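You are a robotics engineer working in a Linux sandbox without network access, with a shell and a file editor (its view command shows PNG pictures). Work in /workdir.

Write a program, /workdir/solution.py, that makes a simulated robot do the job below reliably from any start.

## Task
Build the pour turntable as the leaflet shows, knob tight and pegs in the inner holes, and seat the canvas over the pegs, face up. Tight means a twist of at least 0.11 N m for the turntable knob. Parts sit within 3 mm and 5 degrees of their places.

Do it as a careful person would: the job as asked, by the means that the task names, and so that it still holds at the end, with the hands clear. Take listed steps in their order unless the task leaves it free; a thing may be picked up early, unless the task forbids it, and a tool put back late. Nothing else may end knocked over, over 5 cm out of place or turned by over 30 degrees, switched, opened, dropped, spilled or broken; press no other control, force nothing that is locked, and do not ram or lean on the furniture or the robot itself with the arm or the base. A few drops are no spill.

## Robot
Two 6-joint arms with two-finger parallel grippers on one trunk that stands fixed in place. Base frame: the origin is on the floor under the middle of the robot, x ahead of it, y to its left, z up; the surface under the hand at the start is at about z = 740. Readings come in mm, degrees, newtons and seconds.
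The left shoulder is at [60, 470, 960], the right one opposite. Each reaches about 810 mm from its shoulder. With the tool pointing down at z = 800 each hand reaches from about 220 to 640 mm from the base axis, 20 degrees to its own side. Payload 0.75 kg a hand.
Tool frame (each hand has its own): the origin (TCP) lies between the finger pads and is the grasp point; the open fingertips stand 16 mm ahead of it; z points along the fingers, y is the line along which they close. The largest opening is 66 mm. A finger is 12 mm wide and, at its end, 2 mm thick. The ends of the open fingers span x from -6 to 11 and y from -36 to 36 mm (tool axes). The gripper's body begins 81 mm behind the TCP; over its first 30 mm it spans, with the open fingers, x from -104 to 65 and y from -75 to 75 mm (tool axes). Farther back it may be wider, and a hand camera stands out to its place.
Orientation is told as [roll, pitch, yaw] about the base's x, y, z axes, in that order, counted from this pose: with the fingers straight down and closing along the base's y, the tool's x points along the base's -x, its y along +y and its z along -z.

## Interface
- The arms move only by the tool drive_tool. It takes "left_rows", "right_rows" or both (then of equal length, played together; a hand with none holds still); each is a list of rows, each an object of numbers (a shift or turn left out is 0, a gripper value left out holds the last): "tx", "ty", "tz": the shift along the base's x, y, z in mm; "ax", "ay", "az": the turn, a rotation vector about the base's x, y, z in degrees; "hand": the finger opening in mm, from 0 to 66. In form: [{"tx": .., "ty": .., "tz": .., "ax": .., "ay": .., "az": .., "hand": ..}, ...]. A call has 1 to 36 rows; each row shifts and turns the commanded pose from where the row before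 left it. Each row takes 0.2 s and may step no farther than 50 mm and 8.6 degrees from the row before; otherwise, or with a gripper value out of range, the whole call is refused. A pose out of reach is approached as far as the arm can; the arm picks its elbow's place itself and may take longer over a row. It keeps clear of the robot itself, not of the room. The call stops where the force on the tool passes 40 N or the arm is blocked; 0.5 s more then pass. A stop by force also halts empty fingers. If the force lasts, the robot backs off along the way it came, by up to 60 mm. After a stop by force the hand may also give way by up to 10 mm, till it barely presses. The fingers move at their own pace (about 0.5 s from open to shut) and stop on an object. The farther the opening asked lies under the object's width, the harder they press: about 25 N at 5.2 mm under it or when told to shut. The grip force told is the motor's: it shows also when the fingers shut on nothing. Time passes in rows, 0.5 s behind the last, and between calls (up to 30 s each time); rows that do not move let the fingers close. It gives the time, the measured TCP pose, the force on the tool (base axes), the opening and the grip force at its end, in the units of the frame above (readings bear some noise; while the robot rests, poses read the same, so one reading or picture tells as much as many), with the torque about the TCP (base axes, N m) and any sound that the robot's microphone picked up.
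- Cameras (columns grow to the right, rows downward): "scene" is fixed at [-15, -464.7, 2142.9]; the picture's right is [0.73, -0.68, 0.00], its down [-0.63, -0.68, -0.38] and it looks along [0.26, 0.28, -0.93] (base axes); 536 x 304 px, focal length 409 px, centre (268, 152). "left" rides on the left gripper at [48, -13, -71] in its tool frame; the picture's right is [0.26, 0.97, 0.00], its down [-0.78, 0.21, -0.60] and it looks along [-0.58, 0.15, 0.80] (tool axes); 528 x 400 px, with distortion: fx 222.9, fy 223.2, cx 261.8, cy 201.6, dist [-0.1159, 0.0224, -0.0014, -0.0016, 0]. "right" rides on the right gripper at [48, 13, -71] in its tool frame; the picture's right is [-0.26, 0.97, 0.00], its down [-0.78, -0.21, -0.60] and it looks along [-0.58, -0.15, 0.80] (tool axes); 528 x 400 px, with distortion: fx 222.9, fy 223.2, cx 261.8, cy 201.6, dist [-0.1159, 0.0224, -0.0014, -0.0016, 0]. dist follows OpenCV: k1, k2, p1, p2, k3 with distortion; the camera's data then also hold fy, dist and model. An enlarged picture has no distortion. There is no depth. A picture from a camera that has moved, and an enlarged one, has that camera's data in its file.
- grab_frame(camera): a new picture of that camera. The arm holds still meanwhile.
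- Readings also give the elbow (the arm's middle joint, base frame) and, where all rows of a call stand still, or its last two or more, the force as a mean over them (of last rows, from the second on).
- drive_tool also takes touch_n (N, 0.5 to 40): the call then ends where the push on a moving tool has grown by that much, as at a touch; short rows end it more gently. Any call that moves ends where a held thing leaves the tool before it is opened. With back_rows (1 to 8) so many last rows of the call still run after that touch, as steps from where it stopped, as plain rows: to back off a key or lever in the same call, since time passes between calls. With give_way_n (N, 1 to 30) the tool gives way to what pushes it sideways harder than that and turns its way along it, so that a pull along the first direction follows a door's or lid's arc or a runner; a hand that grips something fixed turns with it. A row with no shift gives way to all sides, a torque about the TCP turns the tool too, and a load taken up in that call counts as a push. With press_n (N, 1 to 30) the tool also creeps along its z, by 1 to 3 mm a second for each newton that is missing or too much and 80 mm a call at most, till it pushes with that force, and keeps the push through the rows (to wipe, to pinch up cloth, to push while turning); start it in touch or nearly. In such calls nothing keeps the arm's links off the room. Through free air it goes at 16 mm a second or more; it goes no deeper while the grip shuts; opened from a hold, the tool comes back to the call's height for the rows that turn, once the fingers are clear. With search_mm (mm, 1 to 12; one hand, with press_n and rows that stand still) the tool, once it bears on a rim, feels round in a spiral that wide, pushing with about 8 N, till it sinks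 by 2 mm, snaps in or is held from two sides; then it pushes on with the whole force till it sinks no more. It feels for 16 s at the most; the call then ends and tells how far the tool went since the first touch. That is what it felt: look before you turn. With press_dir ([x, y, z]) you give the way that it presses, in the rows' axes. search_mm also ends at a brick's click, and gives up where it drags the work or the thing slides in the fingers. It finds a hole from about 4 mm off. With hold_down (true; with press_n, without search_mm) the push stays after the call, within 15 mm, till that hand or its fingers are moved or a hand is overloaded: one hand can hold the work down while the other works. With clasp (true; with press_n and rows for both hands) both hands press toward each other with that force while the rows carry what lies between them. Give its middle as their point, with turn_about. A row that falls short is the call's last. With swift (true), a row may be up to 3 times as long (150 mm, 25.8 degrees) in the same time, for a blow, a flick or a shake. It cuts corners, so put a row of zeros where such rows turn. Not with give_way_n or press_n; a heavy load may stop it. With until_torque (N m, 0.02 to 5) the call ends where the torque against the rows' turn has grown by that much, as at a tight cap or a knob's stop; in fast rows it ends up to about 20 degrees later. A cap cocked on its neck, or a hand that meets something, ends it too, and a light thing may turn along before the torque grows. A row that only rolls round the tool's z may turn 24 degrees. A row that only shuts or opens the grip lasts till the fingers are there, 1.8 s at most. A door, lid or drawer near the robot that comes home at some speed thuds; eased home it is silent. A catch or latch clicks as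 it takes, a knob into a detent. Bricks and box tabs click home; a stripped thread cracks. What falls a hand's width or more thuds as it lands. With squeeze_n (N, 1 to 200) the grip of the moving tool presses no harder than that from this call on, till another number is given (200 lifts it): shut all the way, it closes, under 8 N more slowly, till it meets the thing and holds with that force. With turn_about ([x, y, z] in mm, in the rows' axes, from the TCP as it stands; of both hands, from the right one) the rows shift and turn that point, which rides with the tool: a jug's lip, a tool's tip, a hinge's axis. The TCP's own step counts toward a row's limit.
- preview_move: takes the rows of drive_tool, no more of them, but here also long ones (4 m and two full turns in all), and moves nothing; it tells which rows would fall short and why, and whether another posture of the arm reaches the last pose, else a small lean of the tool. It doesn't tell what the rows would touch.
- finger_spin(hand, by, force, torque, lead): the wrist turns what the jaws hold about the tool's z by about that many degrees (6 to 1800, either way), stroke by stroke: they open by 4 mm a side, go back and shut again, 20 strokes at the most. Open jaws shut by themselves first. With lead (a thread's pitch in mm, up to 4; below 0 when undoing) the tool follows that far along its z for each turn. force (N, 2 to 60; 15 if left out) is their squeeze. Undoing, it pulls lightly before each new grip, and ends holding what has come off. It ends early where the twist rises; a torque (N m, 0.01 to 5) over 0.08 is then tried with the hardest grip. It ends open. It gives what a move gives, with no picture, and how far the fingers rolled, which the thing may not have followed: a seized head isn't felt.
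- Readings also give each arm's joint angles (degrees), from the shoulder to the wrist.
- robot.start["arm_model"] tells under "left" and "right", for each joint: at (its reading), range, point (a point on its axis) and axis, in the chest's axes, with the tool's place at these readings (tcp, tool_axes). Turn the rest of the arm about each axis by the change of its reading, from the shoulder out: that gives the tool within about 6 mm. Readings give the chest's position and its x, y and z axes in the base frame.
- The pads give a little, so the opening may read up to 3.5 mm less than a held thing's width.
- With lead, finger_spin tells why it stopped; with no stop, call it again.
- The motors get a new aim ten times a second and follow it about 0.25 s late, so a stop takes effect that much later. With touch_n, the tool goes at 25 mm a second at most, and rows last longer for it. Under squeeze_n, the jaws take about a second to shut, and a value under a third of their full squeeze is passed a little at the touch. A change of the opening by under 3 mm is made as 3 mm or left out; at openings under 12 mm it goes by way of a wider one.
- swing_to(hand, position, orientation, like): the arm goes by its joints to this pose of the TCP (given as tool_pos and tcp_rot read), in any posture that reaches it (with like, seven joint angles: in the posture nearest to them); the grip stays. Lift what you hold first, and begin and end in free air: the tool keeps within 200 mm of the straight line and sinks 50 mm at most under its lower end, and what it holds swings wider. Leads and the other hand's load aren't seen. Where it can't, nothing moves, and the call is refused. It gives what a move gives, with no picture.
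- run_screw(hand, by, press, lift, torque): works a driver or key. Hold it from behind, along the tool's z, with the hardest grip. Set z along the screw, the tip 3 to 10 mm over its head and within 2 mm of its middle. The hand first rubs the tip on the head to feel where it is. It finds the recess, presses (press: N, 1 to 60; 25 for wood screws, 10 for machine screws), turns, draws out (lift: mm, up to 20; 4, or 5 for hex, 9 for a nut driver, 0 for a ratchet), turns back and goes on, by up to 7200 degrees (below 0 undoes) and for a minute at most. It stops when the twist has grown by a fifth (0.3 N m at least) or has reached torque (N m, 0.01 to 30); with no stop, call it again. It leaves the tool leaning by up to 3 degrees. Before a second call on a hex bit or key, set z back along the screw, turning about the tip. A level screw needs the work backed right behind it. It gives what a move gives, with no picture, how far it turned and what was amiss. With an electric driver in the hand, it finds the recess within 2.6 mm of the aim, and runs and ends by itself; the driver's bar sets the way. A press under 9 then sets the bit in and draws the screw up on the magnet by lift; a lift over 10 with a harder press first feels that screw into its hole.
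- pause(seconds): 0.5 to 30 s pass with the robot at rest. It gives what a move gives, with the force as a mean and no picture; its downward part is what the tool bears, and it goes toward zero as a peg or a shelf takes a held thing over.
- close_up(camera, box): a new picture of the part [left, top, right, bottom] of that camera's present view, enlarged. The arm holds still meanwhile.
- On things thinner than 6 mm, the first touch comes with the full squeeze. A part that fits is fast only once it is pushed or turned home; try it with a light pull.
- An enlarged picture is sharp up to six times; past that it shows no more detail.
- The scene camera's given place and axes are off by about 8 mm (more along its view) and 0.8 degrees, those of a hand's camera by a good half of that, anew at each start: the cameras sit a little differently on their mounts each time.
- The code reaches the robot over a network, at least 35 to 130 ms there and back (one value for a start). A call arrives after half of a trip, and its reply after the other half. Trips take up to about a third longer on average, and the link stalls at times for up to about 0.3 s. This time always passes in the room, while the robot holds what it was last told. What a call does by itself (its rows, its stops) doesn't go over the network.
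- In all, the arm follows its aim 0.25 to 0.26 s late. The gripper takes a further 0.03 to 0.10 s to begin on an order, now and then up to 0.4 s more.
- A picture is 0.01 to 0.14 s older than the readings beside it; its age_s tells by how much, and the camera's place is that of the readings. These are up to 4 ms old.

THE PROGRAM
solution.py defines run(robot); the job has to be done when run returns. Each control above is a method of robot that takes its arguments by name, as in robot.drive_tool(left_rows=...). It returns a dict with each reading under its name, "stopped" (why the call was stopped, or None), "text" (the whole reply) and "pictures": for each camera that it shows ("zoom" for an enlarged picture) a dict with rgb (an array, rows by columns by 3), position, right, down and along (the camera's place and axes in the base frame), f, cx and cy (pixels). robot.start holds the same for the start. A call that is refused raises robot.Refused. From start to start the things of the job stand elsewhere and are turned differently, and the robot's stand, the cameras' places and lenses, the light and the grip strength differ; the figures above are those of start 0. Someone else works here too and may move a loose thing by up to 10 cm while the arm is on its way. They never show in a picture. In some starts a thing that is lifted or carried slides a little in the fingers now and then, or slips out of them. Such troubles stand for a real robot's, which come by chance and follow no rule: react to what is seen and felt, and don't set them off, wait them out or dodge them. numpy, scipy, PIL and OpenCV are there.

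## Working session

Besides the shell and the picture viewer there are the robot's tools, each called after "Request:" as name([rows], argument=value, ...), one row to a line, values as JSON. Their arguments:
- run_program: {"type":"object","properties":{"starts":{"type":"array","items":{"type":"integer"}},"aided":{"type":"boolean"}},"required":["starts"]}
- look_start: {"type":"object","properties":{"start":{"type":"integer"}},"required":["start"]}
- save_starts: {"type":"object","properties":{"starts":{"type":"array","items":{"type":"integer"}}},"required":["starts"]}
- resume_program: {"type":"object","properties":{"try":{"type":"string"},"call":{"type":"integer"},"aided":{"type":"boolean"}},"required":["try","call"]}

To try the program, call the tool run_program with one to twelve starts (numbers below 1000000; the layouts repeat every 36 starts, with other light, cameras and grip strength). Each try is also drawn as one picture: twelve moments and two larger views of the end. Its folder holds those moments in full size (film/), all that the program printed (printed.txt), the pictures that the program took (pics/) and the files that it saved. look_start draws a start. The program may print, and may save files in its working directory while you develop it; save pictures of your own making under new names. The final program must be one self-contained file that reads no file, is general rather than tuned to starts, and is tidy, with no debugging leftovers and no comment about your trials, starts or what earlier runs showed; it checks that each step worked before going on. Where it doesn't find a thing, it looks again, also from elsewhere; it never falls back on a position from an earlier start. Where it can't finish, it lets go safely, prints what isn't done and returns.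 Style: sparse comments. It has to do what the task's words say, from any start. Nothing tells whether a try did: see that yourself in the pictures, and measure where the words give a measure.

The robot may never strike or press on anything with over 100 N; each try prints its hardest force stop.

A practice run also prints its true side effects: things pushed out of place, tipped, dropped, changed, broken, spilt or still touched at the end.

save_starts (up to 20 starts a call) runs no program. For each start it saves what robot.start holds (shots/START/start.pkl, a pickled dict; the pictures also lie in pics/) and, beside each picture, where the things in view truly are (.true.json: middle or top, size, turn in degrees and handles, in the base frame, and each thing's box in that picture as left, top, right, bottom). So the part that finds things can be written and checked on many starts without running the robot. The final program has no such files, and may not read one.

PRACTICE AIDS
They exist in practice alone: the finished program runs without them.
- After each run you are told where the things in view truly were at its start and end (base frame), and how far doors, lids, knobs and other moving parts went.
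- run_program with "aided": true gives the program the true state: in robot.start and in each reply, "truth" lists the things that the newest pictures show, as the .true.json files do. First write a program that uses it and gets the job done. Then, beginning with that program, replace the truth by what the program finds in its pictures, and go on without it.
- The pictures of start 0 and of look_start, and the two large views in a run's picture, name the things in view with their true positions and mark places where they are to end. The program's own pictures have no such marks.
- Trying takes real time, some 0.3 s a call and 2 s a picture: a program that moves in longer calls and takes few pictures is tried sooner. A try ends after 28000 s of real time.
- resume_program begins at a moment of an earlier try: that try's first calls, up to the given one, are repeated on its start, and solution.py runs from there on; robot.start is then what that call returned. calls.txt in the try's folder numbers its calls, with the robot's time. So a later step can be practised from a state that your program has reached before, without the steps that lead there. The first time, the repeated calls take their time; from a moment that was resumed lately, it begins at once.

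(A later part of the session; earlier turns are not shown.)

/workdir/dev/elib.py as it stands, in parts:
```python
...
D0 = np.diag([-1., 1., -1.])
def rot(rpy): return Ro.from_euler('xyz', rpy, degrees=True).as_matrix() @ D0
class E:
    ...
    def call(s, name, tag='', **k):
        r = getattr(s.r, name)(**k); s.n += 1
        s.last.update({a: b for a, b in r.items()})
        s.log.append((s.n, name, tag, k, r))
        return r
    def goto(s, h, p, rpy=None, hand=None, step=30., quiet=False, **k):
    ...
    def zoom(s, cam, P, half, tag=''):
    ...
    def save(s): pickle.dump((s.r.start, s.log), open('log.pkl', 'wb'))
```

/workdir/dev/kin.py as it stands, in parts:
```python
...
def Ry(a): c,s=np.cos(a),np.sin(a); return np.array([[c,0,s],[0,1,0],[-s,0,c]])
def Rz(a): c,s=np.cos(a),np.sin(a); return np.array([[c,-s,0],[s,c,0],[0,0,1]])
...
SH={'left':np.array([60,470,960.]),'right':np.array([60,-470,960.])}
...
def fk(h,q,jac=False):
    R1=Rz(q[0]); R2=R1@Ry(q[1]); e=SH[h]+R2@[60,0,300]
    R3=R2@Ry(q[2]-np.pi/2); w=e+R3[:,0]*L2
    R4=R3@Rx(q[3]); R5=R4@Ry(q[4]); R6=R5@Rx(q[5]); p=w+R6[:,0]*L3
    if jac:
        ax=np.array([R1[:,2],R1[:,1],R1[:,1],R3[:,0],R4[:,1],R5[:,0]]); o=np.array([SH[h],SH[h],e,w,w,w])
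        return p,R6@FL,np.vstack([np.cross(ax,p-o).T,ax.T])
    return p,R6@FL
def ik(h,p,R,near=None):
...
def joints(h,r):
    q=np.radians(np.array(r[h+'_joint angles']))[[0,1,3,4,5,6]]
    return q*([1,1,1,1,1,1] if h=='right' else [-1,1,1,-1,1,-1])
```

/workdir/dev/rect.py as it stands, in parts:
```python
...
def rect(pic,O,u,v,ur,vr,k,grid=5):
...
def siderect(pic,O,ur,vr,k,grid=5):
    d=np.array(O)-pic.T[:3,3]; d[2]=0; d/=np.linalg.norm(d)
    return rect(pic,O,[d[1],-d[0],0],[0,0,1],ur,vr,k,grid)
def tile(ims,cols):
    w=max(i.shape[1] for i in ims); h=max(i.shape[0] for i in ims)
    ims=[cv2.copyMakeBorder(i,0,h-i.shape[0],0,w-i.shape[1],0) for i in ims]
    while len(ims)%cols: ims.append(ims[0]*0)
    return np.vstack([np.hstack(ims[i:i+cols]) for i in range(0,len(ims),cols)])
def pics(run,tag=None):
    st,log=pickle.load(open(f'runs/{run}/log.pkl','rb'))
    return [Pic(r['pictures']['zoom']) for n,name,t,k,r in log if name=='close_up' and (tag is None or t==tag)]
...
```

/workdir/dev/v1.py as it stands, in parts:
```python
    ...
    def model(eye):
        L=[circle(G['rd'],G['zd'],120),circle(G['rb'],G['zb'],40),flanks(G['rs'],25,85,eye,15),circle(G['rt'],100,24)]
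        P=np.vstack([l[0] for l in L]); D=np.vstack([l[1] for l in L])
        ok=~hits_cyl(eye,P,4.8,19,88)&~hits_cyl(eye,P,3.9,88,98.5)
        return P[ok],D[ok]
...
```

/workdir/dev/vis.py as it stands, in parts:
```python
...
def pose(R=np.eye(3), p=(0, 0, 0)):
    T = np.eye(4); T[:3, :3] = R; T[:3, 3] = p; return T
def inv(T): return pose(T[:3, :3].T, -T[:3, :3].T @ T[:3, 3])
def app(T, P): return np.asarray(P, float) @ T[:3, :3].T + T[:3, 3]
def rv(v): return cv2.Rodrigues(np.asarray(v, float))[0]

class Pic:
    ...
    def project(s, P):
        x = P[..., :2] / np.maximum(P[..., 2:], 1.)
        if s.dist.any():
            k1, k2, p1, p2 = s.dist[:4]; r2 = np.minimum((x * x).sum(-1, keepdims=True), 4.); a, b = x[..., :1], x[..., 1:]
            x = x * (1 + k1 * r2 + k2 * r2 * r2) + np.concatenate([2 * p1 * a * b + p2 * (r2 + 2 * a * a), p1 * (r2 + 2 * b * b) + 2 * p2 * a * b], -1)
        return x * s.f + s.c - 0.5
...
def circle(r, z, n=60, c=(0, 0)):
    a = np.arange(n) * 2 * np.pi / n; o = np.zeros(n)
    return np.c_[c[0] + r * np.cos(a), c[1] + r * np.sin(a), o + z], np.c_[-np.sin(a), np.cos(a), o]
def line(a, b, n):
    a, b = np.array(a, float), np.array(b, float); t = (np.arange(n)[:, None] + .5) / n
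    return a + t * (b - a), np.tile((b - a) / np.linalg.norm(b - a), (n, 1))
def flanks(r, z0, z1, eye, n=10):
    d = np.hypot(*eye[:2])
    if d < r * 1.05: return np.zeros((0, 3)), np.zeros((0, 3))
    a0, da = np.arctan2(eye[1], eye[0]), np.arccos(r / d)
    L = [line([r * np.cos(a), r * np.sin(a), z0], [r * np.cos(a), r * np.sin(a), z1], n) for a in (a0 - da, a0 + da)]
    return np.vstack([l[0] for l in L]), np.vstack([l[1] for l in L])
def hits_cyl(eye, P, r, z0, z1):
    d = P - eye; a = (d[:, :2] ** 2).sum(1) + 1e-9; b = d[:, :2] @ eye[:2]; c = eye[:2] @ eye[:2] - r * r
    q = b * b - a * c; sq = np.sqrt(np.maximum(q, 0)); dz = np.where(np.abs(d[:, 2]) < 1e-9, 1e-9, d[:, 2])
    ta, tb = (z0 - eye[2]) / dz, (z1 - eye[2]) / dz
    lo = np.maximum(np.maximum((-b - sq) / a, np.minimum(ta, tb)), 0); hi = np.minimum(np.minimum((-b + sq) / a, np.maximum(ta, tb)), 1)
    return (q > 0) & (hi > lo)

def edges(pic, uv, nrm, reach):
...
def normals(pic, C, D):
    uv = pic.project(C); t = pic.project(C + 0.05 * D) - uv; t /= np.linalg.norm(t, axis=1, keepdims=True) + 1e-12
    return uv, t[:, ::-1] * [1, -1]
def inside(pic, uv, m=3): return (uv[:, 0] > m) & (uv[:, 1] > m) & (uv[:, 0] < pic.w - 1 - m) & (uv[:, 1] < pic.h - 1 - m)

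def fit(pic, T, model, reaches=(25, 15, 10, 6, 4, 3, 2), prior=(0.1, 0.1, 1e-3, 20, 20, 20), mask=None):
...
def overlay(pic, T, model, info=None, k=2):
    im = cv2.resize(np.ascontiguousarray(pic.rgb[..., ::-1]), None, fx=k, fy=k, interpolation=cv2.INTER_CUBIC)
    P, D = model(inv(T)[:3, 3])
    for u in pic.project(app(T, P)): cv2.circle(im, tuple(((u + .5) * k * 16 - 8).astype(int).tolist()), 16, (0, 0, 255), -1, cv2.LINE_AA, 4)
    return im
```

View /workdir/view/a.png

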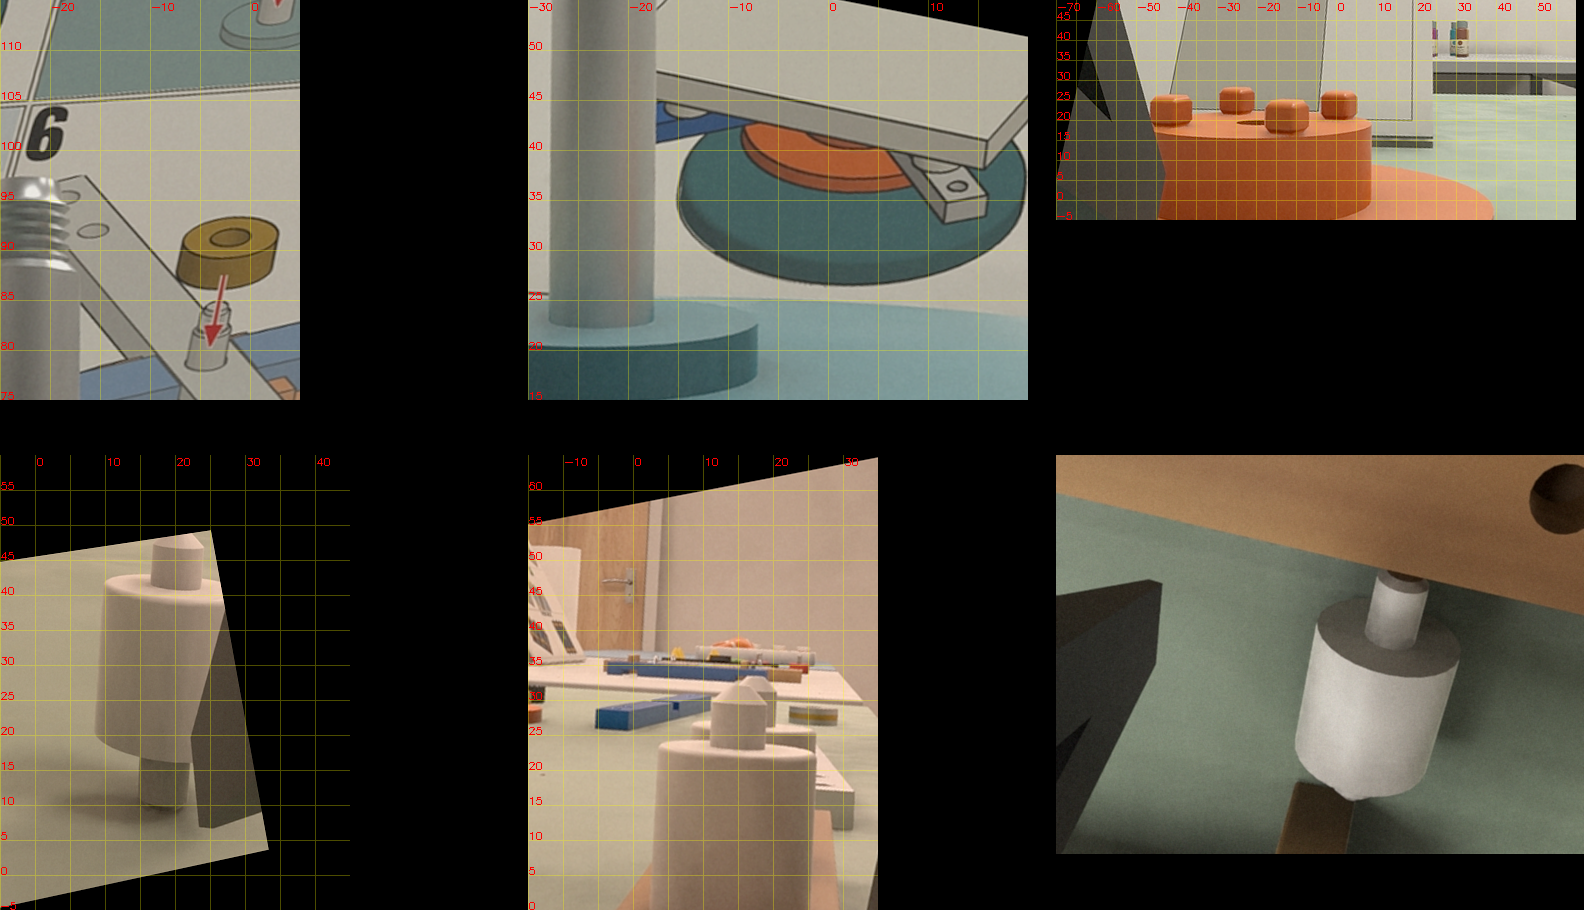

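```bash
cd /workdir; cat >> dev/vis.py <<'EOF'

def hits_box(eye, P, lo, hi):
    d = P - eye; d = np.where(np.abs(d) < 1e-9, 1e-9, d); a, b = (lo - eye) / d, (hi - eye) / d
    return np.minimum(np.maximum(a, b).min(1), 1) > np.maximum(np.minimum(a, b).max(1), 0)

class Shape:
    """rings: (r, z, pad, n, cx, cy); cyls: (r, z0, z1); boxes: (lo, hi); lines: (a, b, n)"""
    def __init__(s, rings=(), sides=(), cyls=(), boxes=(), lines=()):
        s.sides, s.cyls, s.boxes = sides, cyls, [(np.array(a, float), np.array(b, float)) for a, b in boxes]
        L = [circle(r[0], r[1], r[3], r[4:] or (0, 0)) for r in rings] + [line(*l) for l in lines]
        s.P, s.D = np.vstack([l[0] for l in L]), np.vstack([l[1] for l in L])
        s.pad = np.concatenate([np.full(r[3], float(r[2])) for r in rings] + [np.zeros(l[2]) for l in lines])
    def hides(s, eye, P, m=0.25):
        h = np.zeros(len(P), bool)
        for r, z0, z1 in s.cyls: h |= hits_cyl(eye, P, r - m, z0 + m, z1 - m)
        for lo, hi in s.boxes: h |= hits_box(eye, P, lo + m, hi - m)
        return h
    def all(s, eye):
        n = np.cross(s.D, s.P - eye); n /= np.linalg.norm(n, axis=1, keepdims=True)
        out = np.c_[s.P[:, :2], 0 * s.pad]; out /= np.linalg.norm(out, axis=1, keepdims=True) + 1e-9; out[:, 2] = np.sign(s.pad)
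        P = s.P + (np.abs(s.pad) * np.sign((n * out).sum(1)))[:, None] * n
        ok = (s.pad == 0) | (np.abs((n * out).sum(1)) > 0.95)
        L = [(P, s.D)] + [flanks(r, a, b, eye, k) for r, a, b, k in s.sides]
        P = np.vstack([l[0] for l in L]); ok = np.r_[ok, np.ones(len(P) - len(ok), bool)]
        return P, np.vstack([l[1] for l in L]), ok & ~s.hides(eye, P)
    def __call__(s, eye):
        P, D, ok = s.all(eye); return P[ok], D[ok]

def coarse(pic, T, model, reach, scales=(0.94, 0.97, 1, 1.03, 1.06), step=2, mask=None):
    img = cv2.GaussianBlur(cv2.resize(pic.img, None, fx=1 / step, fy=1 / step, interpolation=cv2.INTER_AREA), (0, 0), 0.8)
    gx, gy = (cv2.Sobel(img, cv2.CV_32F, a, 1 - a) / 8 for a in (1, 0))
    a, b, c = (gx * gx).sum(2), (gx * gy).sum(2), (gy * gy).sum(2); K = 12; maps = []
    m = int(reach / step) + 1; H, W = a.shape; pad = m + 200
    for k in range(K):
        u, v = np.cos(k * np.pi / K), np.sin(k * np.pi / K)
        al = np.sqrt(np.maximum(a * u * u + 2 * b * u * v + c * v * v, 0)); ac = np.sqrt(np.maximum(a + c - al * al, 0))
        g = np.maximum(al - 1.5 * ac, 0); g = g / (g + 0.25)
        if mask is not None: g[mask[::step, ::step][:H, :W]] = 0.15
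        maps.append(np.pad(g, pad, constant_values=0.15))
    P, D = model(inv(T)[:3, 3]); mid = app(T, P).mean(0); best = (-1,)
    for sc in scales:
        Ts = pose(T[:3, :3], T[:3, 3] + mid * (sc - 1)); uv, n = normals(pic, app(Ts, P), D @ T[:3, :3].T)
        ij = np.round((uv + .5) / step - .5).astype(int) + pad; k = np.round(np.arctan2(n[:, 1], n[:, 0]) / np.pi * K).astype(int) % K
        S = np.zeros((2 * m + 1, 2 * m + 1), np.float32)
        for (i, j), kk in zip(ij, k):
            S += maps[kk][j - m:j + m + 1, i - m:i + m + 1] if m <= i < W + 2 * pad - m and m <= j < H + 2 * pad - m else 0.15
        j, i = np.unravel_index(S.argmax(), S.shape)
        if S[j, i] / len(P) > best[0]: best = (S[j, i] / len(P), Ts, (np.array([i, j]) - m) * step / pic.f * mid[2] * sc)
    Ts = best[1].copy(); Ts[:2, 3] += best[2]
    return Ts, best[0]

def bundle(views, make, G, free, iters=4, prior=(0.1, 0.1, 1e-3, 20, 20, 20)):
    G = dict(G)
    for it in range(iters):
        A = np.zeros((len(free),) * 2); b = np.zeros(len(free)); M = make(G); Ms = [make({**G, k: G[k] + 1e-2}) for k in free]
        for v in views:
            pic, mask = v['pic'], v['mask']
            T, info = fit(pic, v['T'], M, (6, 4, 3, 2), prior, mask); v['T'] = T; v['info'] = info
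            eye = inv(T)[:3, 3]; P, D, ok = M.all(eye); uv, n = normals(pic, app(T, P), D @ T[:3, :3].T); ok &= inside(pic, uv)
            ok[ok] &= ~mask[uv[ok, 1].astype(int), uv[ok, 0].astype(int)]
            uv, n = uv[ok], n[ok]; off, g = edges(pic, uv, n, 4 if it < iters - 2 else 2.5)
            d = lambda T, P: ((pic.project(app(T, P[ok])) - uv) * n).sum(1)
            Jp = np.array([d(T @ pose(rv(e[:3] * 1e-4), e[3:] * 1e-4), P) / 1e-4 for e in np.eye(6)]).T
            Jg = np.array([d(T, m.all(eye)[0]) / 1e-2 if len(m.all(eye)[0]) == len(P) else 0 * off for m in Ms]).T
            w = (np.clip(g / 0.25, 0, 1) / (1 + (off / (2. if it < iters - 2 else 0.7)) ** 2))[:, None]
            Hi = np.linalg.inv(Jp.T @ (w * Jp) + np.diag(0.1 / np.array(prior) ** 2)); C = Jg.T @ (w * Jp)
            A += Jg.T @ (w * Jg) - C @ Hi @ C.T; b += Jg.T @ (w[:, 0] * off) - C @ Hi @ Jp.T @ (w[:, 0] * off)
        for k, x in zip(free, np.linalg.solve(A + np.eye(len(free)) * 1., b)): G[k] += x
    print({k: round(float(G[k]), 2) for k in free}, 'med', np.round([np.median(np.abs(v['info']['r'])) for v in views], 2))
    return G
def dark(pic, t=45): return cv2.dilate(cv2.morphologyEx((cv2.blur(pic.rgb.max(2), (3, 3)) < t).astype(np.uint8), cv2.MORPH_OPEN, np.ones((15, 15))), np.ones((9, 9))) > 0
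EOF
cat > dev/v2.py <<'EOF'
import sys; sys.path.insert(0,'dev')
from rect import *
G=dict(zd=20.,fil=2.5,rb=15.,zb=25.,rs=5.,zs=91.,rt=3.,zt=100.,zf=0.)
def mk(G):
    f=G['fil']
    return Shape(rings=[(80-f,G['zd']-f,f,120),(80-f,G['zf']+f,-f,120),(G['rb'],G['zb'],0,40),(G['rb'],G['zd'],0,40),(G['rt'],G['zt'],0,24),(G['rs'],G['zs'],0,24)],
      sides=[(G['rs'],28,88,15),(80,4,16,3)],cyls=[(80-f*.3,f*.3,G['zd']-f*.3),(G['rb'],10,G['zb']),(G['rs'],20,G['zs']),(4,88,98.8)])
B=pose(p=(501,-198,740))
views=[]
for pic in pics('006_start0','pose')+pics('007_start0')[:1]+pics('006_start0','pre')[:1]:
    mask=dark(pic,55); best=None
    for tx in (-.05,0,.05):
      for ty in (-.05,0,.05):
        T,sc=coarse(pic,inv(pic.T)@B@pose(rv([tx,ty,0])),mk(G),50,mask=mask)
        if best is None or sc>best[0]: best=(sc,T)
    T,info=fit(pic,best[1],mk(G),(10,6,4,3),mask=mask)
    views.append(dict(pic=pic,mask=mask,T=T))
G=bundle(views,mk,G,['zd','fil','rb','zb','rs','zs','rt','zf'],6)
for v in views: W=v['pic'].T@v['T']; print(W[:3,3],np.degrees(W[:2,2]))
cv2.imwrite('view/a.png',tile([overlay(views[j]['pic'],views[j]['T'],mk(G),k=1) for j in (0,11,13,18)],2))
pickle.dump(G,open('dev/Gbase.pkl','wb'))
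EOF
time python3 dev/v2.py
```

```text
{'zd': 25.49, 'fil': 10.7, 'rb': 14.96, 'zb': 28.37, 'rs': 4.97, 'zs': 91.08, 'rt': 3.02, 'zf': -2.3} med [0.16 0.17 0.15 0.18 0.17 0.24 0.16 0.16 0.17 0.13 0.17 0.23 0.18 0.22 0.29 0.22 0.15 0.16 0.49 0.13]
[ 498.03 -204.08  746.11] [-0.21  2.13]
[ 498.26 -206.43  746.52] [-0.25  2.18]
[ 498.17 -208.63  746.72] [-0.17  2.15]
[ 497.44 -209.12  746.45] [0.07 2.22]
[ 498.89 -212.46  746.35] [0.18 2.4 ]
[ 501.33 -214.18  746.31] [0.22 2.67]
[ 497.64 -210.89  746.46] [0.16 2.32]
[ 498.56 -206.14  746.21] [-0.25  2.2 ]
[ 501.49 -204.52  746.03] [-0.46  2.34]
[ 504.73 -204.93  745.82] [-0.45  2.61]
[ 498.94 -202.57  746.12] [-0.33  1.91]
[ 500.26 -198.43  746.93] [-0.54  1.66]
[ 500.79 -201.99  748.46] [-0.19  1.83]
[ 492.08 -209.34  739.17] [0.85 2.49]
[ 508.18 -201.41  755.76] [-0.98  1.41]
[ 493.86 -206.22  742.02] [0.29 2.17]
[ 488.46 -211.35  741.02] [1.04 3.18]
[ 498.99 -202.29  746.51] [-0.26  2.  ]
[ 484.98 -180.37  733.85] [1.41 0.12]
[ 496.89 -201.06  745.49] [0.04 2.01]
real	0m5.864s
user	0m5.898s
sys	0m0.144s
```

View /workdir/view/a.png

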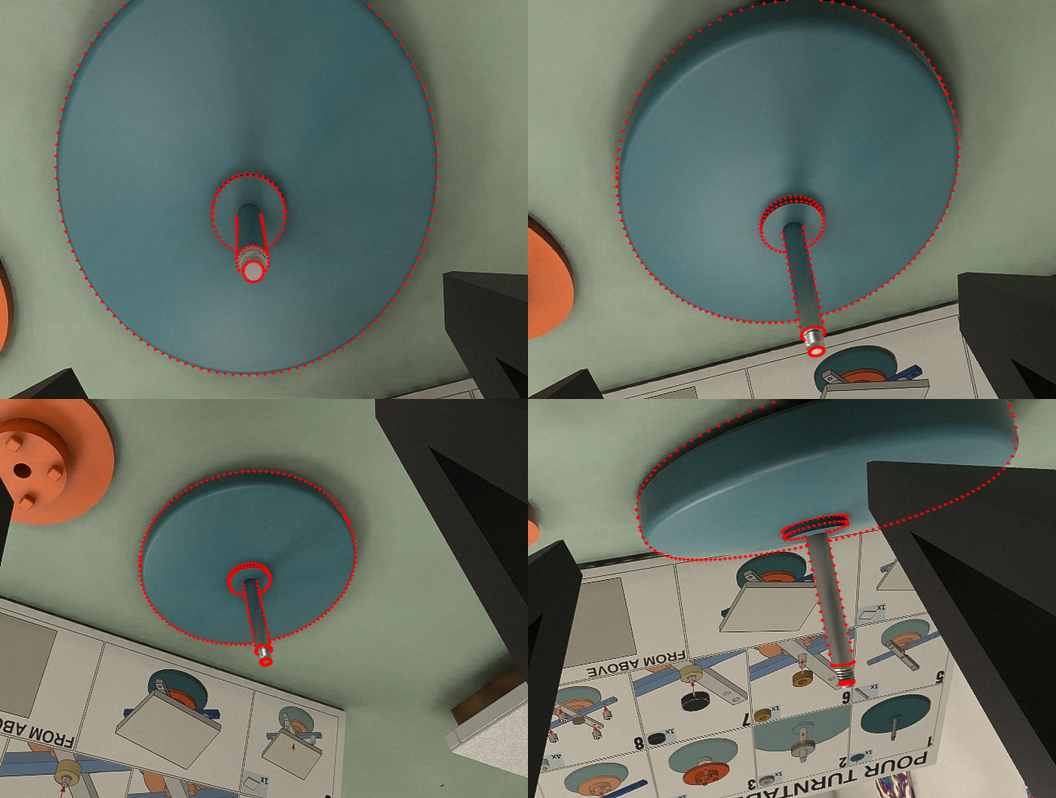

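```bash
cd /workdir; sed -i "s/^G=dict.*/G=dict(zd=23.,fil=3.,rb=15.,zb=28.,rs=5.,zs=91.,rt=3.,zt=100.,zf=0.,zb0=23.,rd=80.)/; s/(G\['rb'\],G\['zd'\],0,40)/(G['rb'],G['zb0'],0,40)/; s/\['zd','fil','rb','zb','rs','zs','rt','zf'\]/['zd','rb','zb','zb0','rs','zs','rt','zf']/" dev/v2.py
cat >> dev/v2.py <<'EOF'
from kin import *
st,log=pickle.load(open('runs/006_start0/log.pkl','rb'))
out=[]; last=None; W=None
for n,name,tag,k,r in log:
    if name!='close_up': last=r; continue
    if tag[0] not in 'jp': continue
    pic=Pic(r['pictures']['zoom']); mask=dark(pic,55); best=None
    for tx in (-.05,0,.05):
      for ty in (-.05,0,.05):
        T,sc=coarse(pic,inv(pic.T)@B@pose(rv([tx,ty,0])),mk(G),50,mask=mask)
        if best is None or sc>best[0]: best=(sc,T)
    T,info=fit(pic,best[1],mk(G),(10,6,4,3,2),mask=mask)
    out.append((n,tag,pic.T,T,last))
pickle.dump(out,open('dev/obs0.pkl','wb'))
EOF
python3 dev/v2.py | head -1
cat > dev/c1.py <<'EOF'
import sys; sys.path.insert(0,'dev')
from rect import *
from kin import *
from scipy.optimize import least_squares
obs=pickle.load(open('dev/obs0.pkl','rb')); h='right'
Ms=[inv(pose(rot(l[h+'_tcp_rot']),l[h+'_tool_pos']))@Tc for n,tag,Tc,T,l in obs]
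M=pose(Ro.from_matrix([m[:3,:3] for m in Ms]).mean().as_matrix(),np.mean([m[:3,3] for m in Ms],0)); np.set_printoptions(precision=4); print(M, np.std([m[:3,3] for m in Ms],0)); np.set_printoptions(precision=2)
Q=[]
for n,tag,Tc,T,l in obs:
    Tt=Tc@inv(M); Q.append(ik(h,Tt[:3,3],Tt[:3,:3],joints(h,l)))
def grav(q):
    p,R,J=fk(h,q,True); e=SH[h]+Rz(q[0])@Ry(q[1])@[60,0,300]; w=p-200*R[:,2]; hand=p-120*R[:,2]-20*R[:,0]
    o=[SH[h],SH[h],e,w,w,w]; tau=np.zeros(6)
    for c,m,upto in (((SH[h]+e)/2+(e-SH[h])*.2,.8,2),((e+w)/2,.7,3),(hand,.8,6)):
        for j in range(upto): tau[j]+=J[3:,j]@np.cross(c-o[j],[0,0,-9.81*m])/1000
    return tau
GT=[grav(q) for q in Q]
def res(x,mode):
    r=[]
    for (n,tag,Tc,T,l),q,g in zip(obs,Q,GT):
        dq=np.radians(x[:6]+(x[15:21]*g if mode else 0)); p,R=fk(h,q+dq)
        W=pose(R,p)@M@pose(rv(np.radians(x[6:9])),x[9:12])@T
        r.append(np.r_[app(W,[0,0,100])-[501,-198,840]-x[12:15],np.degrees(W[:2,2])*2])
    return np.array(r)
for mode in (0,1):
    sig=np.r_[[2]*6,[.4]*3,[3]*3,[.3,.3,.1],[2]*6]
    s=least_squares(lambda x:np.r_[res(x,mode).ravel(),0.5*x/sig],np.zeros(21),loss='soft_l1')
    print('dq',s.x[:6],'cam',s.x[6:12],'B',s.x[12:15],'comp',s.x[15:]); r=res(s.x,mode); print('rms',r.std(0))
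for k in range(6): print(f'j{k}',r[8*k:8*k+8,:3].T.round(1).tolist())
print(r[48:].T)
EOF
python3 dev/c1.py
```

```text
{'zd': 19.72, 'rb': 15.0, 'zb': 28.86, 'zb0': 24.2, 'rs': 4.98, 'zs': 90.96, 'rt': 3.03, 'zf': 1.74} med [0.11 0.12 0.13 0.12 0.1  0.14 0.11 0.11 0.13 0.09 0.13 0.16 0.13 0.12 0.13 0.44 0.16 0.11 0.5  0.13]
[[ -0.2558  -0.7754  -0.5773  48.3926]
 [  0.9667  -0.2057  -0.1521  12.2865]
 [ -0.0008  -0.597    0.8023 -70.4085]
 [  0.       0.       0.       1.    ]] [0.3117 0.2713 0.4003]
dq [-0.66 -0.59  0.97  2.17 -1.36 -0.3 ] cam [-0.16 -0.14 -0.11 -0.88 -0.07  6.87] B [ 0.4   0.22 -0.  ] comp [0. 0. 0. 0. 0. 0.]
rms [1.14 0.38 1.01 1.01 0.87]
dq [-0.73 -1.11 -0.65  2.27 -1.54 -0.36] cam [-0.17 -0.26 -0.2  -0.33 -0.11  7.03] B [0.08 0.05 0.  ] comp [ 0.    0.04  0.58  0.14 -0.51  0.27]
rms [1.07 0.33 0.87 1.02 0.88]
j0 [[-0.0, 0.1, -0.2, -0.1, 0.1, 0.0, -0.3, 0.0], [0.0, 0.1, -0.1, 0.0, 0.0, 0.1, 0.2, -0.1], [-0.0, 0.0, 0.2, 0.0, 0.0, 0.2, 0.0, 0.1]]
j1 [[0.2, 0.0, 0.1, 0.1, 0.1, -0.1, -0.3, -0.1], [-0.0, 0.1, 0.1, -0.0, -0.1, -0.1, -0.2, 0.0], [0.3, 0.3, 0.3, 0.1, -0.0, -0.1, 0.0, -0.1]]
j2 [[-0.0, -0.1, 0.1, 0.2, 0.1, 0.1, -0.2, 0.0], [0.1, -0.1, 0.1, -0.0, 0.1, -0.0, -0.1, -0.0], [0.0, 0.1, 0.3, -0.0, 0.1, -0.2, -0.1, -0.2]]
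j3 [[0.0, 0.1, 0.2, -0.2, -0.3, -0.3, -0.0, -0.0], [-0.2, -0.2, -0.1, 0.0, -0.1, 0.0, 0.2, -0.0], [-0.0, 0.2, 0.1, 0.0, -0.1, 0.2, -0.1, 0.1]]
j4 [[0.0, -0.1, 0.1, 0.1, -0.0, 0.1, 0.1, -0.0], [0.0, 0.1, -0.1, 0.0, -0.1, -0.2, 0.0, 0.2], [-0.1, 0.2, 0.2, -0.1, 0.1, -0.1, -0.1, -0.2]]
j5 [[0.0, -0.0, -0.2, 0.1, 0.2, -0.2, -0.1, 0.2], [0.1, -0.0, 0.0, -0.1, -0.0, 0.0, 0.2, 0.1], [0.1, 0.2, 0.1, 0.1, -0.0, 0.2, 0.0, 0.1]]
[[-0.04  0.06  1.36  0.33  0.47 -0.16  0.15  0.35  0.25  0.09 -0.4  -0.26  0.47 -3.3  -0.48 -0.47 -7.76  0.74 -0.02  1.74]
 [-0.03 -0.    0.5   0.15  0.09  0.01  0.3   0.03 -0.21 -0.08 -0.37 -0.06 -0.5  -1.04  1.67  0.19 -1.36  0.63  0.26 -0.06]
 [ 0.1  -0.06  0.55 -0.35 -0.27  0.1  -0.3  -0.39 -0.18  0.09  0.11  0.41  0.61 -5.7  -0.77 -0.73 -2.96  0.91  0.89 -2.5 ]
 [-0.02  0.06 -0.03  0.12  0.26  0.49  0.17  0.06  0.1   0.37 -0.01 -0.21 -0.07 -5.39 -2.34 -0.09  0.59 -0.24 -0.11  5.88]
 [ 0.02  0.07  0.06 -0.12 -0.24 -0.25 -0.18  0.08  0.24  0.34 -0.33 -0.5  -0.39 -4.41  2.7   0.38  3.85 -0.24 -0.1  -3.16]]
```

```bash
cd /workdir
cat > dev/v3.py <<'EOF'
import sys; sys.path.insert(0,'dev')
from rect import *
p=pics('007_start0'); pic=p[0]
M=Shape(rings=[(15,28.9,0,40),(15,24.1,0,40),(3,100,0,24),(5,91,0,24)],sides=[(5,30,88,25),(80,6,16,6)],cyls=[(15,10,28.9),(5,20,91),(4,88,98.8)])
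T=inv(pic.T)@pose(rv(np.radians([0,1,0])),(485,-180.4,734))
T,sc=coarse(pic,T,M,10,mask=dark(pic,55)); T,info=fit(pic,T,M,(6,4,3,2),mask=dark(pic,55)); print(pic.T@T)
pic.T=inv(T)
a=siderect(pic,[0,0,0],(-90,-50),(-15,35),12,grid=2); b=siderect(pic,[0,0,0],(50,90),(-15,35),12,grid=2); print(pic.T[:3,3])
cv2.imwrite('view/a.png',tile([overlay(pic,T,M,k=1),a,b],3))
EOF
python3 dev/v3.py
```

```text
[[   1.      0.      0.01  488.85]
 [  -0.      1.     -0.01 -178.5 ]
 [  -0.01    0.01    1.    734.74]
 [   0.      0.      0.      1.  ]]
[-180.5   -90.68   62.84]
```

View /workdir/view/a.png

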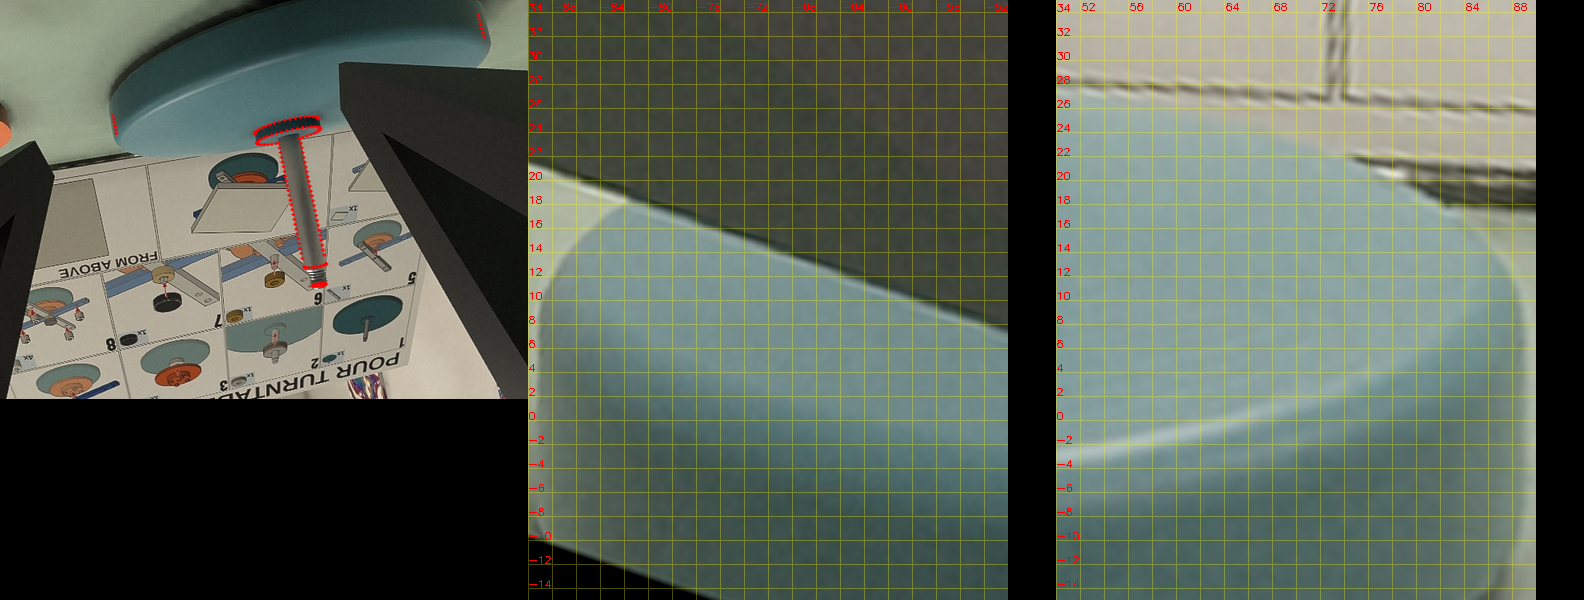

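```bash
cd /workdir
cat > dev/e4.py <<'EOF'
def toolR(az,tilt): return Rz(np.radians(az))@Ry(-np.radians(tilt))@D0
def swing(e,h,p,R):
    e.call('swing_to',hand=h,position=[float(a) for a in p],orientation=[float(a) for a in Ro.from_matrix(R@D0).as_euler('xyz',degrees=True)]); e.cmd[h]=(np.array(p,float),R)
def run(robot):
    e = E(robot)
    for h in ('right','left'):
        for w in (66,50,35,22):
            e.goto(h,e.cmd[h][0],hand=w,quiet=True); e.call('pause',seconds=0.5); p,R=e.pose(h); e.zoom(h,p,150,f'f{h}')
        e.goto(h,e.cmd[h][0],hand=66,quiet=True)
    if robot.start['left_tool_pos'][0]>290: e.save(); return
    P=np.array([380,-120,950.])
    swing(e,'right',P,toolR(0,0))
    swing(e,'left',[380,170,990],toolR(-90,60))
    for az,w in ((0,66),(90,66),(90,20)):
        e.goto('right',P,toolR(az,0),hand=w); e.call('pause',seconds=0.5)
        e.zoom('left',P+[0,0,70],110,'grip')
    e.save()
EOF
cat dev/elib.py dev/kin.py dev/e4.py > solution.py
```

```text
(no output)
```

Request:
run_program(starts=[0,1,2,3,5,7], aided=true)

```text
start 0: the program ran to its end; ended at 33 s after 37 calls; force stops 0; side effects: none; picture: runs/008_start0/film.png
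truly, at the start (base frame, mm): turntable base middle [501.0, -198.0, 790.0], turned 95.0 degrees; thrust bearing middle [273.0, -528.0, 746.0], turned 94.0 degrees; turntable hub middle [489.0, -374.0, 756.0], turned 75.0 degrees; blue turntable arm middle [374.0, -481.0, 746.0], turned -96.0 degrees; silver turntable arm middle [279.0, -153.0, 746.0], turned 94.0 degrees; brass collar middle [480.0, -493.0, 746.0], turned 42.0 degrees; canvas peg middle [390.0, 360.0, 762.0], turned -59.0 degrees; canvas peg middle [285.0, 185.0, 767.0], turned -90.0 degrees; canvas peg middle [285.0, 135.0, 767.0], turned -90.0 degrees; canvas peg middle [415.0, 15.0, 762.0], turned 83.0 degrees; class canvas middle [465.0, 160.0, 793.0], turned -90.0 degrees; turntable knob middle [490.0, -566.0, 747.0], turned 80.0 degrees; turntable leaflet middle [719.0, -207.0, 873.0], turned -90.0 degrees
truly, at the end (base frame, mm): turntable base middle [501.0, -198.0, 790.0], turned 95.0 degrees; thrust bearing middle [273.0, -528.0, 746.0], turned 94.0 degrees; turntable hub middle [489.0, -374.0, 756.0], turned 75.0 degrees; blue turntable arm middle [374.0, -481.0, 746.0], turned -96.0 degrees; silver turntable arm middle [279.0, -153.0, 746.0], turned 94.0 degrees; brass collar middle [480.0, -493.0, 746.0], turned 42.0 degrees; canvas peg middle [390.0, 360.0, 762.0], turned -59.0 degrees; canvas peg middle [285.0, 185.0, 767.0], turned -90.0 degrees; canvas peg middle [285.0, 135.0, 767.0], turned -90.0 degrees; canvas peg middle [415.0, 15.0, 762.0], turned 83.0 degrees; class canvas middle [465.0, 160.0, 793.0], turned -90.0 degrees; turntable knob middle [490.0, -566.0, 747.0], turned 80.0 degrees; turntable leaflet middle [719.0, -207.0, 873.0], turned -90.0 degrees
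29 right cmd [ 380. -120.  950.] err [-1.2 -2.4 -5.5] rerr [-0.5  0.4  0.1] F [-3.3, -4.5, -0.2] w 65.5 None t 25.1
32 right cmd [ 380. -120.  950.] err [-1.4 -1.7 -6.4] rerr [-0.7  0.4 -0.5] F [-0.6, 0.3, 1.3] w 65.5 None t 29.4
35 right cmd [ 380. -120.  950.] err [-1.5 -1.7 -6.7] rerr [-0.7  0.4 -0. ] F [-0.4, 0.8, 1.4] w 19.9 None t 31.6

start 1: the program ran to its end; ended at 19 s after 26 calls; force stops 0; side effects: none; picture: runs/008_start1/film.png
truly, at the start (base frame, mm): turntable base middle [393.0, 32.0, 790.0], turned 105.0 degrees; thrust bearing middle [575.0, -123.0, 746.0], turned -6.0 degrees; turntable hub middle [388.0, -199.0, 756.0], turned 90.0 degrees; blue turntable arm middle [267.0, -273.0, 746.0], turned -92.0 degrees; silver turntable arm middle [305.0, -350.0, 746.0], turned -90.0 degrees; brass collar middle [531.0, -186.0, 746.0], turned 136.0 degrees; canvas peg middle [257.0, 413.0, 762.0], turned 86.0 degrees; canvas peg middle [269.0, 329.0, 762.0], turned 87.0 degrees; canvas peg middle [272.0, 269.0, 762.0], turned 144.0 degrees; canvas peg middle [257.0, -17.0, 762.0], turned -114.0 degrees; class canvas middle [415.0, 260.0, 793.0], turned -90.0 degrees; turntable knob middle [560.0, -276.0, 747.0], turned -72.0 degrees
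truly, at the end (base frame, mm): turntable base middle [393.0, 32.0, 790.0], turned 105.0 degrees; thrust bearing middle [575.0, -123.0, 746.0], turned -6.0 degrees; turntable hub middle [388.0, -199.0, 756.0], turned 90.0 degrees; blue turntable arm middle [267.0, -273.0, 746.0], turned -92.0 degrees; silver turntable arm middle [305.0, -350.0, 746.0], turned -90.0 degrees; brass collar middle [531.0, -186.0, 746.0], turned 136.0 degrees; canvas peg middle [257.0, 413.0, 762.0], turned 86.0 degrees; canvas peg middle [269.0, 329.0, 762.0], turned 87.0 degrees; canvas peg middle [272.0, 269.0, 762.0], turned 144.0 degrees; canvas peg middle [257.0, -17.0, 762.0], turned -114.0 degrees; class canvas middle [415.0, 260.0, 793.0], turned -90.0 degrees; turntable knob middle [560.0, -276.0, 747.0], turned -72.0 degrees

start 2: the program ran to its end; ended at 21 s after 26 calls; force stops 0; side effects: none; picture: runs/008_start2/film.png
truly, at the start (base frame, mm): turntable base middle [507.0, -143.0, 790.0], turned -102.0 degrees; thrust bearing middle [449.0, -314.0, 746.0], turned -84.0 degrees; turntable hub middle [528.0, -426.0, 756.0], turned -2.0 degrees; blue turntable arm middle [301.0, -388.0, 746.0], turned -91.0 degrees; silver turntable arm middle [400.0, -441.0, 746.0], turned -91.0 degrees; brass collar middle [701.0, -498.0, 746.0], turned 51.0 degrees; canvas peg middle [378.0, 335.0, 762.0], turned 100.0 degrees; canvas peg middle [375.0, 215.0, 751.0], turned -91.0 degrees; canvas peg middle [382.0, 42.0, 762.0], turned -18.0 degrees; canvas peg middle [379.0, -243.0, 762.0], turned 36.0 degrees; class canvas middle [515.0, 160.0, 793.0], turned -90.0 degrees; turntable knob middle [704.0, -268.0, 747.0], turned -171.0 degrees
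truly, at the end (base frame, mm): turntable base middle [507.0, -143.0, 790.0], turned -102.0 degrees; thrust bearing middle [449.0, -314.0, 746.0], turned -84.0 degrees; turntable hub middle [528.0, -426.0, 756.0], turned -2.0 degrees; blue turntable arm middle [301.0, -388.0, 746.0], turned -91.0 degrees; silver turntable arm middle [400.0, -441.0, 746.0], turned -91.0 degrees; brass collar middle [701.0, -498.0, 746.0], turned 51.0 degrees; canvas peg middle [378.0, 335.0, 762.0], turned 100.0 degrees; canvas peg middle [375.0, 215.0, 751.0], turned -91.0 degrees; canvas peg middle [382.0, 42.0, 762.0], turned -18.0 degrees; canvas peg middle [379.0, -243.0, 762.0], turned 36.0 degrees; class canvas middle [515.0, 160.0, 793.0], turned -90.0 degrees; turntable knob middle [704.0, -268.0, 747.0], turned -171.0 degrees

start 3: the program ran to its end; ended at 18 s after 26 calls; force stops 0; side effects: none; picture: runs/008_start3/film.png
truly, at the start (base frame, mm): turntable base middle [601.0, -158.0, 790.0], turned -85.0 degrees; thrust bearing middle [634.0, -488.0, 746.0], turned 110.0 degrees; turntable hub middle [517.0, -334.0, 756.0], turned -85.0 degrees; blue turntable arm middle [292.0, -453.0, 746.0], turned -96.0 degrees; silver turntable arm middle [413.0, -213.0, 746.0], turned 82.0 degrees; brass collar middle [658.0, -408.0, 746.0], turned 0.0 degrees; canvas peg middle [323.0, 324.0, 762.0], turned -157.0 degrees; canvas peg middle [335.0, 185.0, 767.0], turned -90.0 degrees; canvas peg middle [364.0, 121.0, 762.0], turned -14.0 degrees; canvas peg middle [314.0, -287.0, 762.0], turned -150.0 degrees; class canvas middle [515.0, 160.0, 793.0], turned -90.0 degrees; turntable knob middle [553.0, -528.0, 747.0], turned 112.0 degrees
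truly, at the end (base frame, mm): turntable base middle [601.0, -158.0, 790.0], turned -85.0 degrees; thrust bearing middle [634.0, -488.0, 746.0], turned 110.0 degrees; turntable hub middle [517.0, -334.0, 756.0], turned -85.0 degrees; blue turntable arm middle [292.0, -453.0, 746.0], turned -96.0 degrees; silver turntable arm middle [413.0, -213.0, 746.0], turned 82.0 degrees; brass collar middle [658.0, -408.0, 746.0], turned 0.0 degrees; canvas peg middle [323.0, 324.0, 762.0], turned -157.0 degrees; canvas peg middle [335.0, 185.0, 767.0], turned -90.0 degrees; canvas peg middle [364.0, 121.0, 762.0], turned -14.0 degrees; canvas peg middle [314.0, -287.0, 762.0], turned -150.0 degrees; class canvas middle [515.0, 160.0, 793.0], turned -90.0 degrees; turntable knob middle [553.0, -528.0, 747.0], turned 112.0 degrees

start 5: the program ran to its end; ended at 21 s after 26 calls; force stops 0; side effects: none; picture: runs/008_start5/film.png
truly, at the start (base frame, mm): turntable base middle [450.0, -9.0, 790.0], turned 76.0 degrees; thrust bearing middle [371.0, -388.0, 746.0], turned -156.0 degrees; turntable hub middle [649.0, -225.0, 756.0], turned 166.0 degrees; blue turntable arm middle [468.0, -496.0, 746.0], turned -174.0 degrees; silver turntable arm middle [447.0, -228.0, 746.0], turned 32.0 degrees; brass collar middle [296.0, -171.0, 746.0], turned -177.0 degrees; canvas peg middle [304.0, 430.0, 762.0], turned -62.0 degrees; canvas peg middle [379.0, 286.0, 762.0], turned 64.0 degrees; canvas peg middle [335.0, 285.0, 767.0], turned -90.0 degrees; canvas peg middle [384.0, 175.0, 762.0], turned -114.0 degrees; class canvas middle [515.0, 310.0, 793.0], turned -90.0 degrees; turntable knob middle [671.0, -387.0, 747.0], turned 138.0 degrees
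truly, at the end (base frame, mm): turntable base middle [450.0, -9.0, 790.0], turned 76.0 degrees; thrust bearing middle [371.0, -388.0, 746.0], turned -156.0 degrees; turntable hub middle [649.0, -225.0, 756.0], turned 166.0 degrees; blue turntable arm middle [468.0, -496.0, 746.0], turned -174.0 degrees; silver turntable arm middle [447.0, -228.0, 746.0], turned 32.0 degrees; brass collar middle [296.0, -171.0, 746.0], turned -177.0 degrees; canvas peg middle [304.0, 430.0, 762.0], turned -62.0 degrees; canvas peg middle [379.0, 286.0, 762.0], turned 64.0 degrees; canvas peg middle [335.0, 285.0, 767.0], turned -90.0 degrees; canvas peg middle [384.0, 175.0, 762.0], turned -114.0 degrees; class canvas middle [515.0, 310.0, 793.0], turned -90.0 degrees; turntable knob middle [671.0, -387.0, 747.0], turned 138.0 degrees

start 7: the program ran to its end; ended at 20 s after 26 calls; force stops 0; side effects: none; picture: runs/008_start7/film.png
truly, at the start (base frame, mm): turntable base middle [480.0, 78.0, 790.0], turned 1.0 degrees; thrust bearing middle [279.0, -372.0, 746.0], turned 65.0 degrees; turntable hub middle [547.0, -134.0, 756.0], turned 47.0 degrees; blue turntable arm middle [296.0, -134.0, 746.0], turned 92.0 degrees; silver turntable arm middle [355.0, -300.0, 746.0], turned -90.0 degrees; brass collar middle [426.0, -326.0, 746.0], turned -51.0 degrees; canvas peg middle [252.0, 391.0, 762.0], turned -63.0 degrees; canvas peg middle [285.0, 335.0, 767.0], turned -90.0 degrees; canvas peg middle [285.0, 285.0, 767.0], turned -90.0 degrees; canvas peg middle [277.0, 73.0, 762.0], turned -54.0 degrees; class canvas middle [465.0, 310.0, 793.0], turned -90.0 degrees; turntable knob middle [353.0, -51.0, 747.0], turned -6.0 degrees
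truly, at the end (base frame, mm): turntable base middle [480.0, 78.0, 790.0], turned 1.0 degrees; thrust bearing middle [279.0, -372.0, 746.0], turned 65.0 degrees; turntable hub middle [547.0, -134.0, 756.0], turned 47.0 degrees; blue turntable arm middle [296.0, -134.0, 746.0], turned 92.0 degrees; silver turntable arm middle [355.0, -300.0, 746.0], turned -90.0 degrees; brass collar middle [426.0, -326.0, 746.0], turned -51.0 degrees; canvas peg middle [252.0, 391.0, 762.0], turned -63.0 degrees; canvas peg middle [285.0, 335.0, 767.0], turned -90.0 degrees; canvas peg middle [285.0, 285.0, 767.0], turned -90.0 degrees; canvas peg middle [277.0, 73.0, 762.0], turned -54.0 degrees; class canvas middle [465.0, 310.0, 793.0], turned -90.0 degrees; turntable knob middle [353.0, -51.0, 747.0], turned -6.0 degrees
```

```bash
cd /workdir; cat > dev/v4.py <<'EOF'
import sys; sys.path.insert(0,'dev')
from rect import *
p=pics('008_start0','grip')
ims=[rect(q,[380,-120,950],[1,0,0],[0,0,1],(-130,130),(-40,190),2,10) for q in p]
ims+=[q.rgb[...,::-1] for q in pics('008_start0','fright')[::3]+pics('008_start0','fleft')[:1]]
ims[3:]=[(255*(i/255.)**.5).astype(np.uint8) for i in ims[3:]]
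cv2.imwrite('view/a.png',tile(ims,3))
EOF
python3 dev/v4.py
```

```text
(no output)
```

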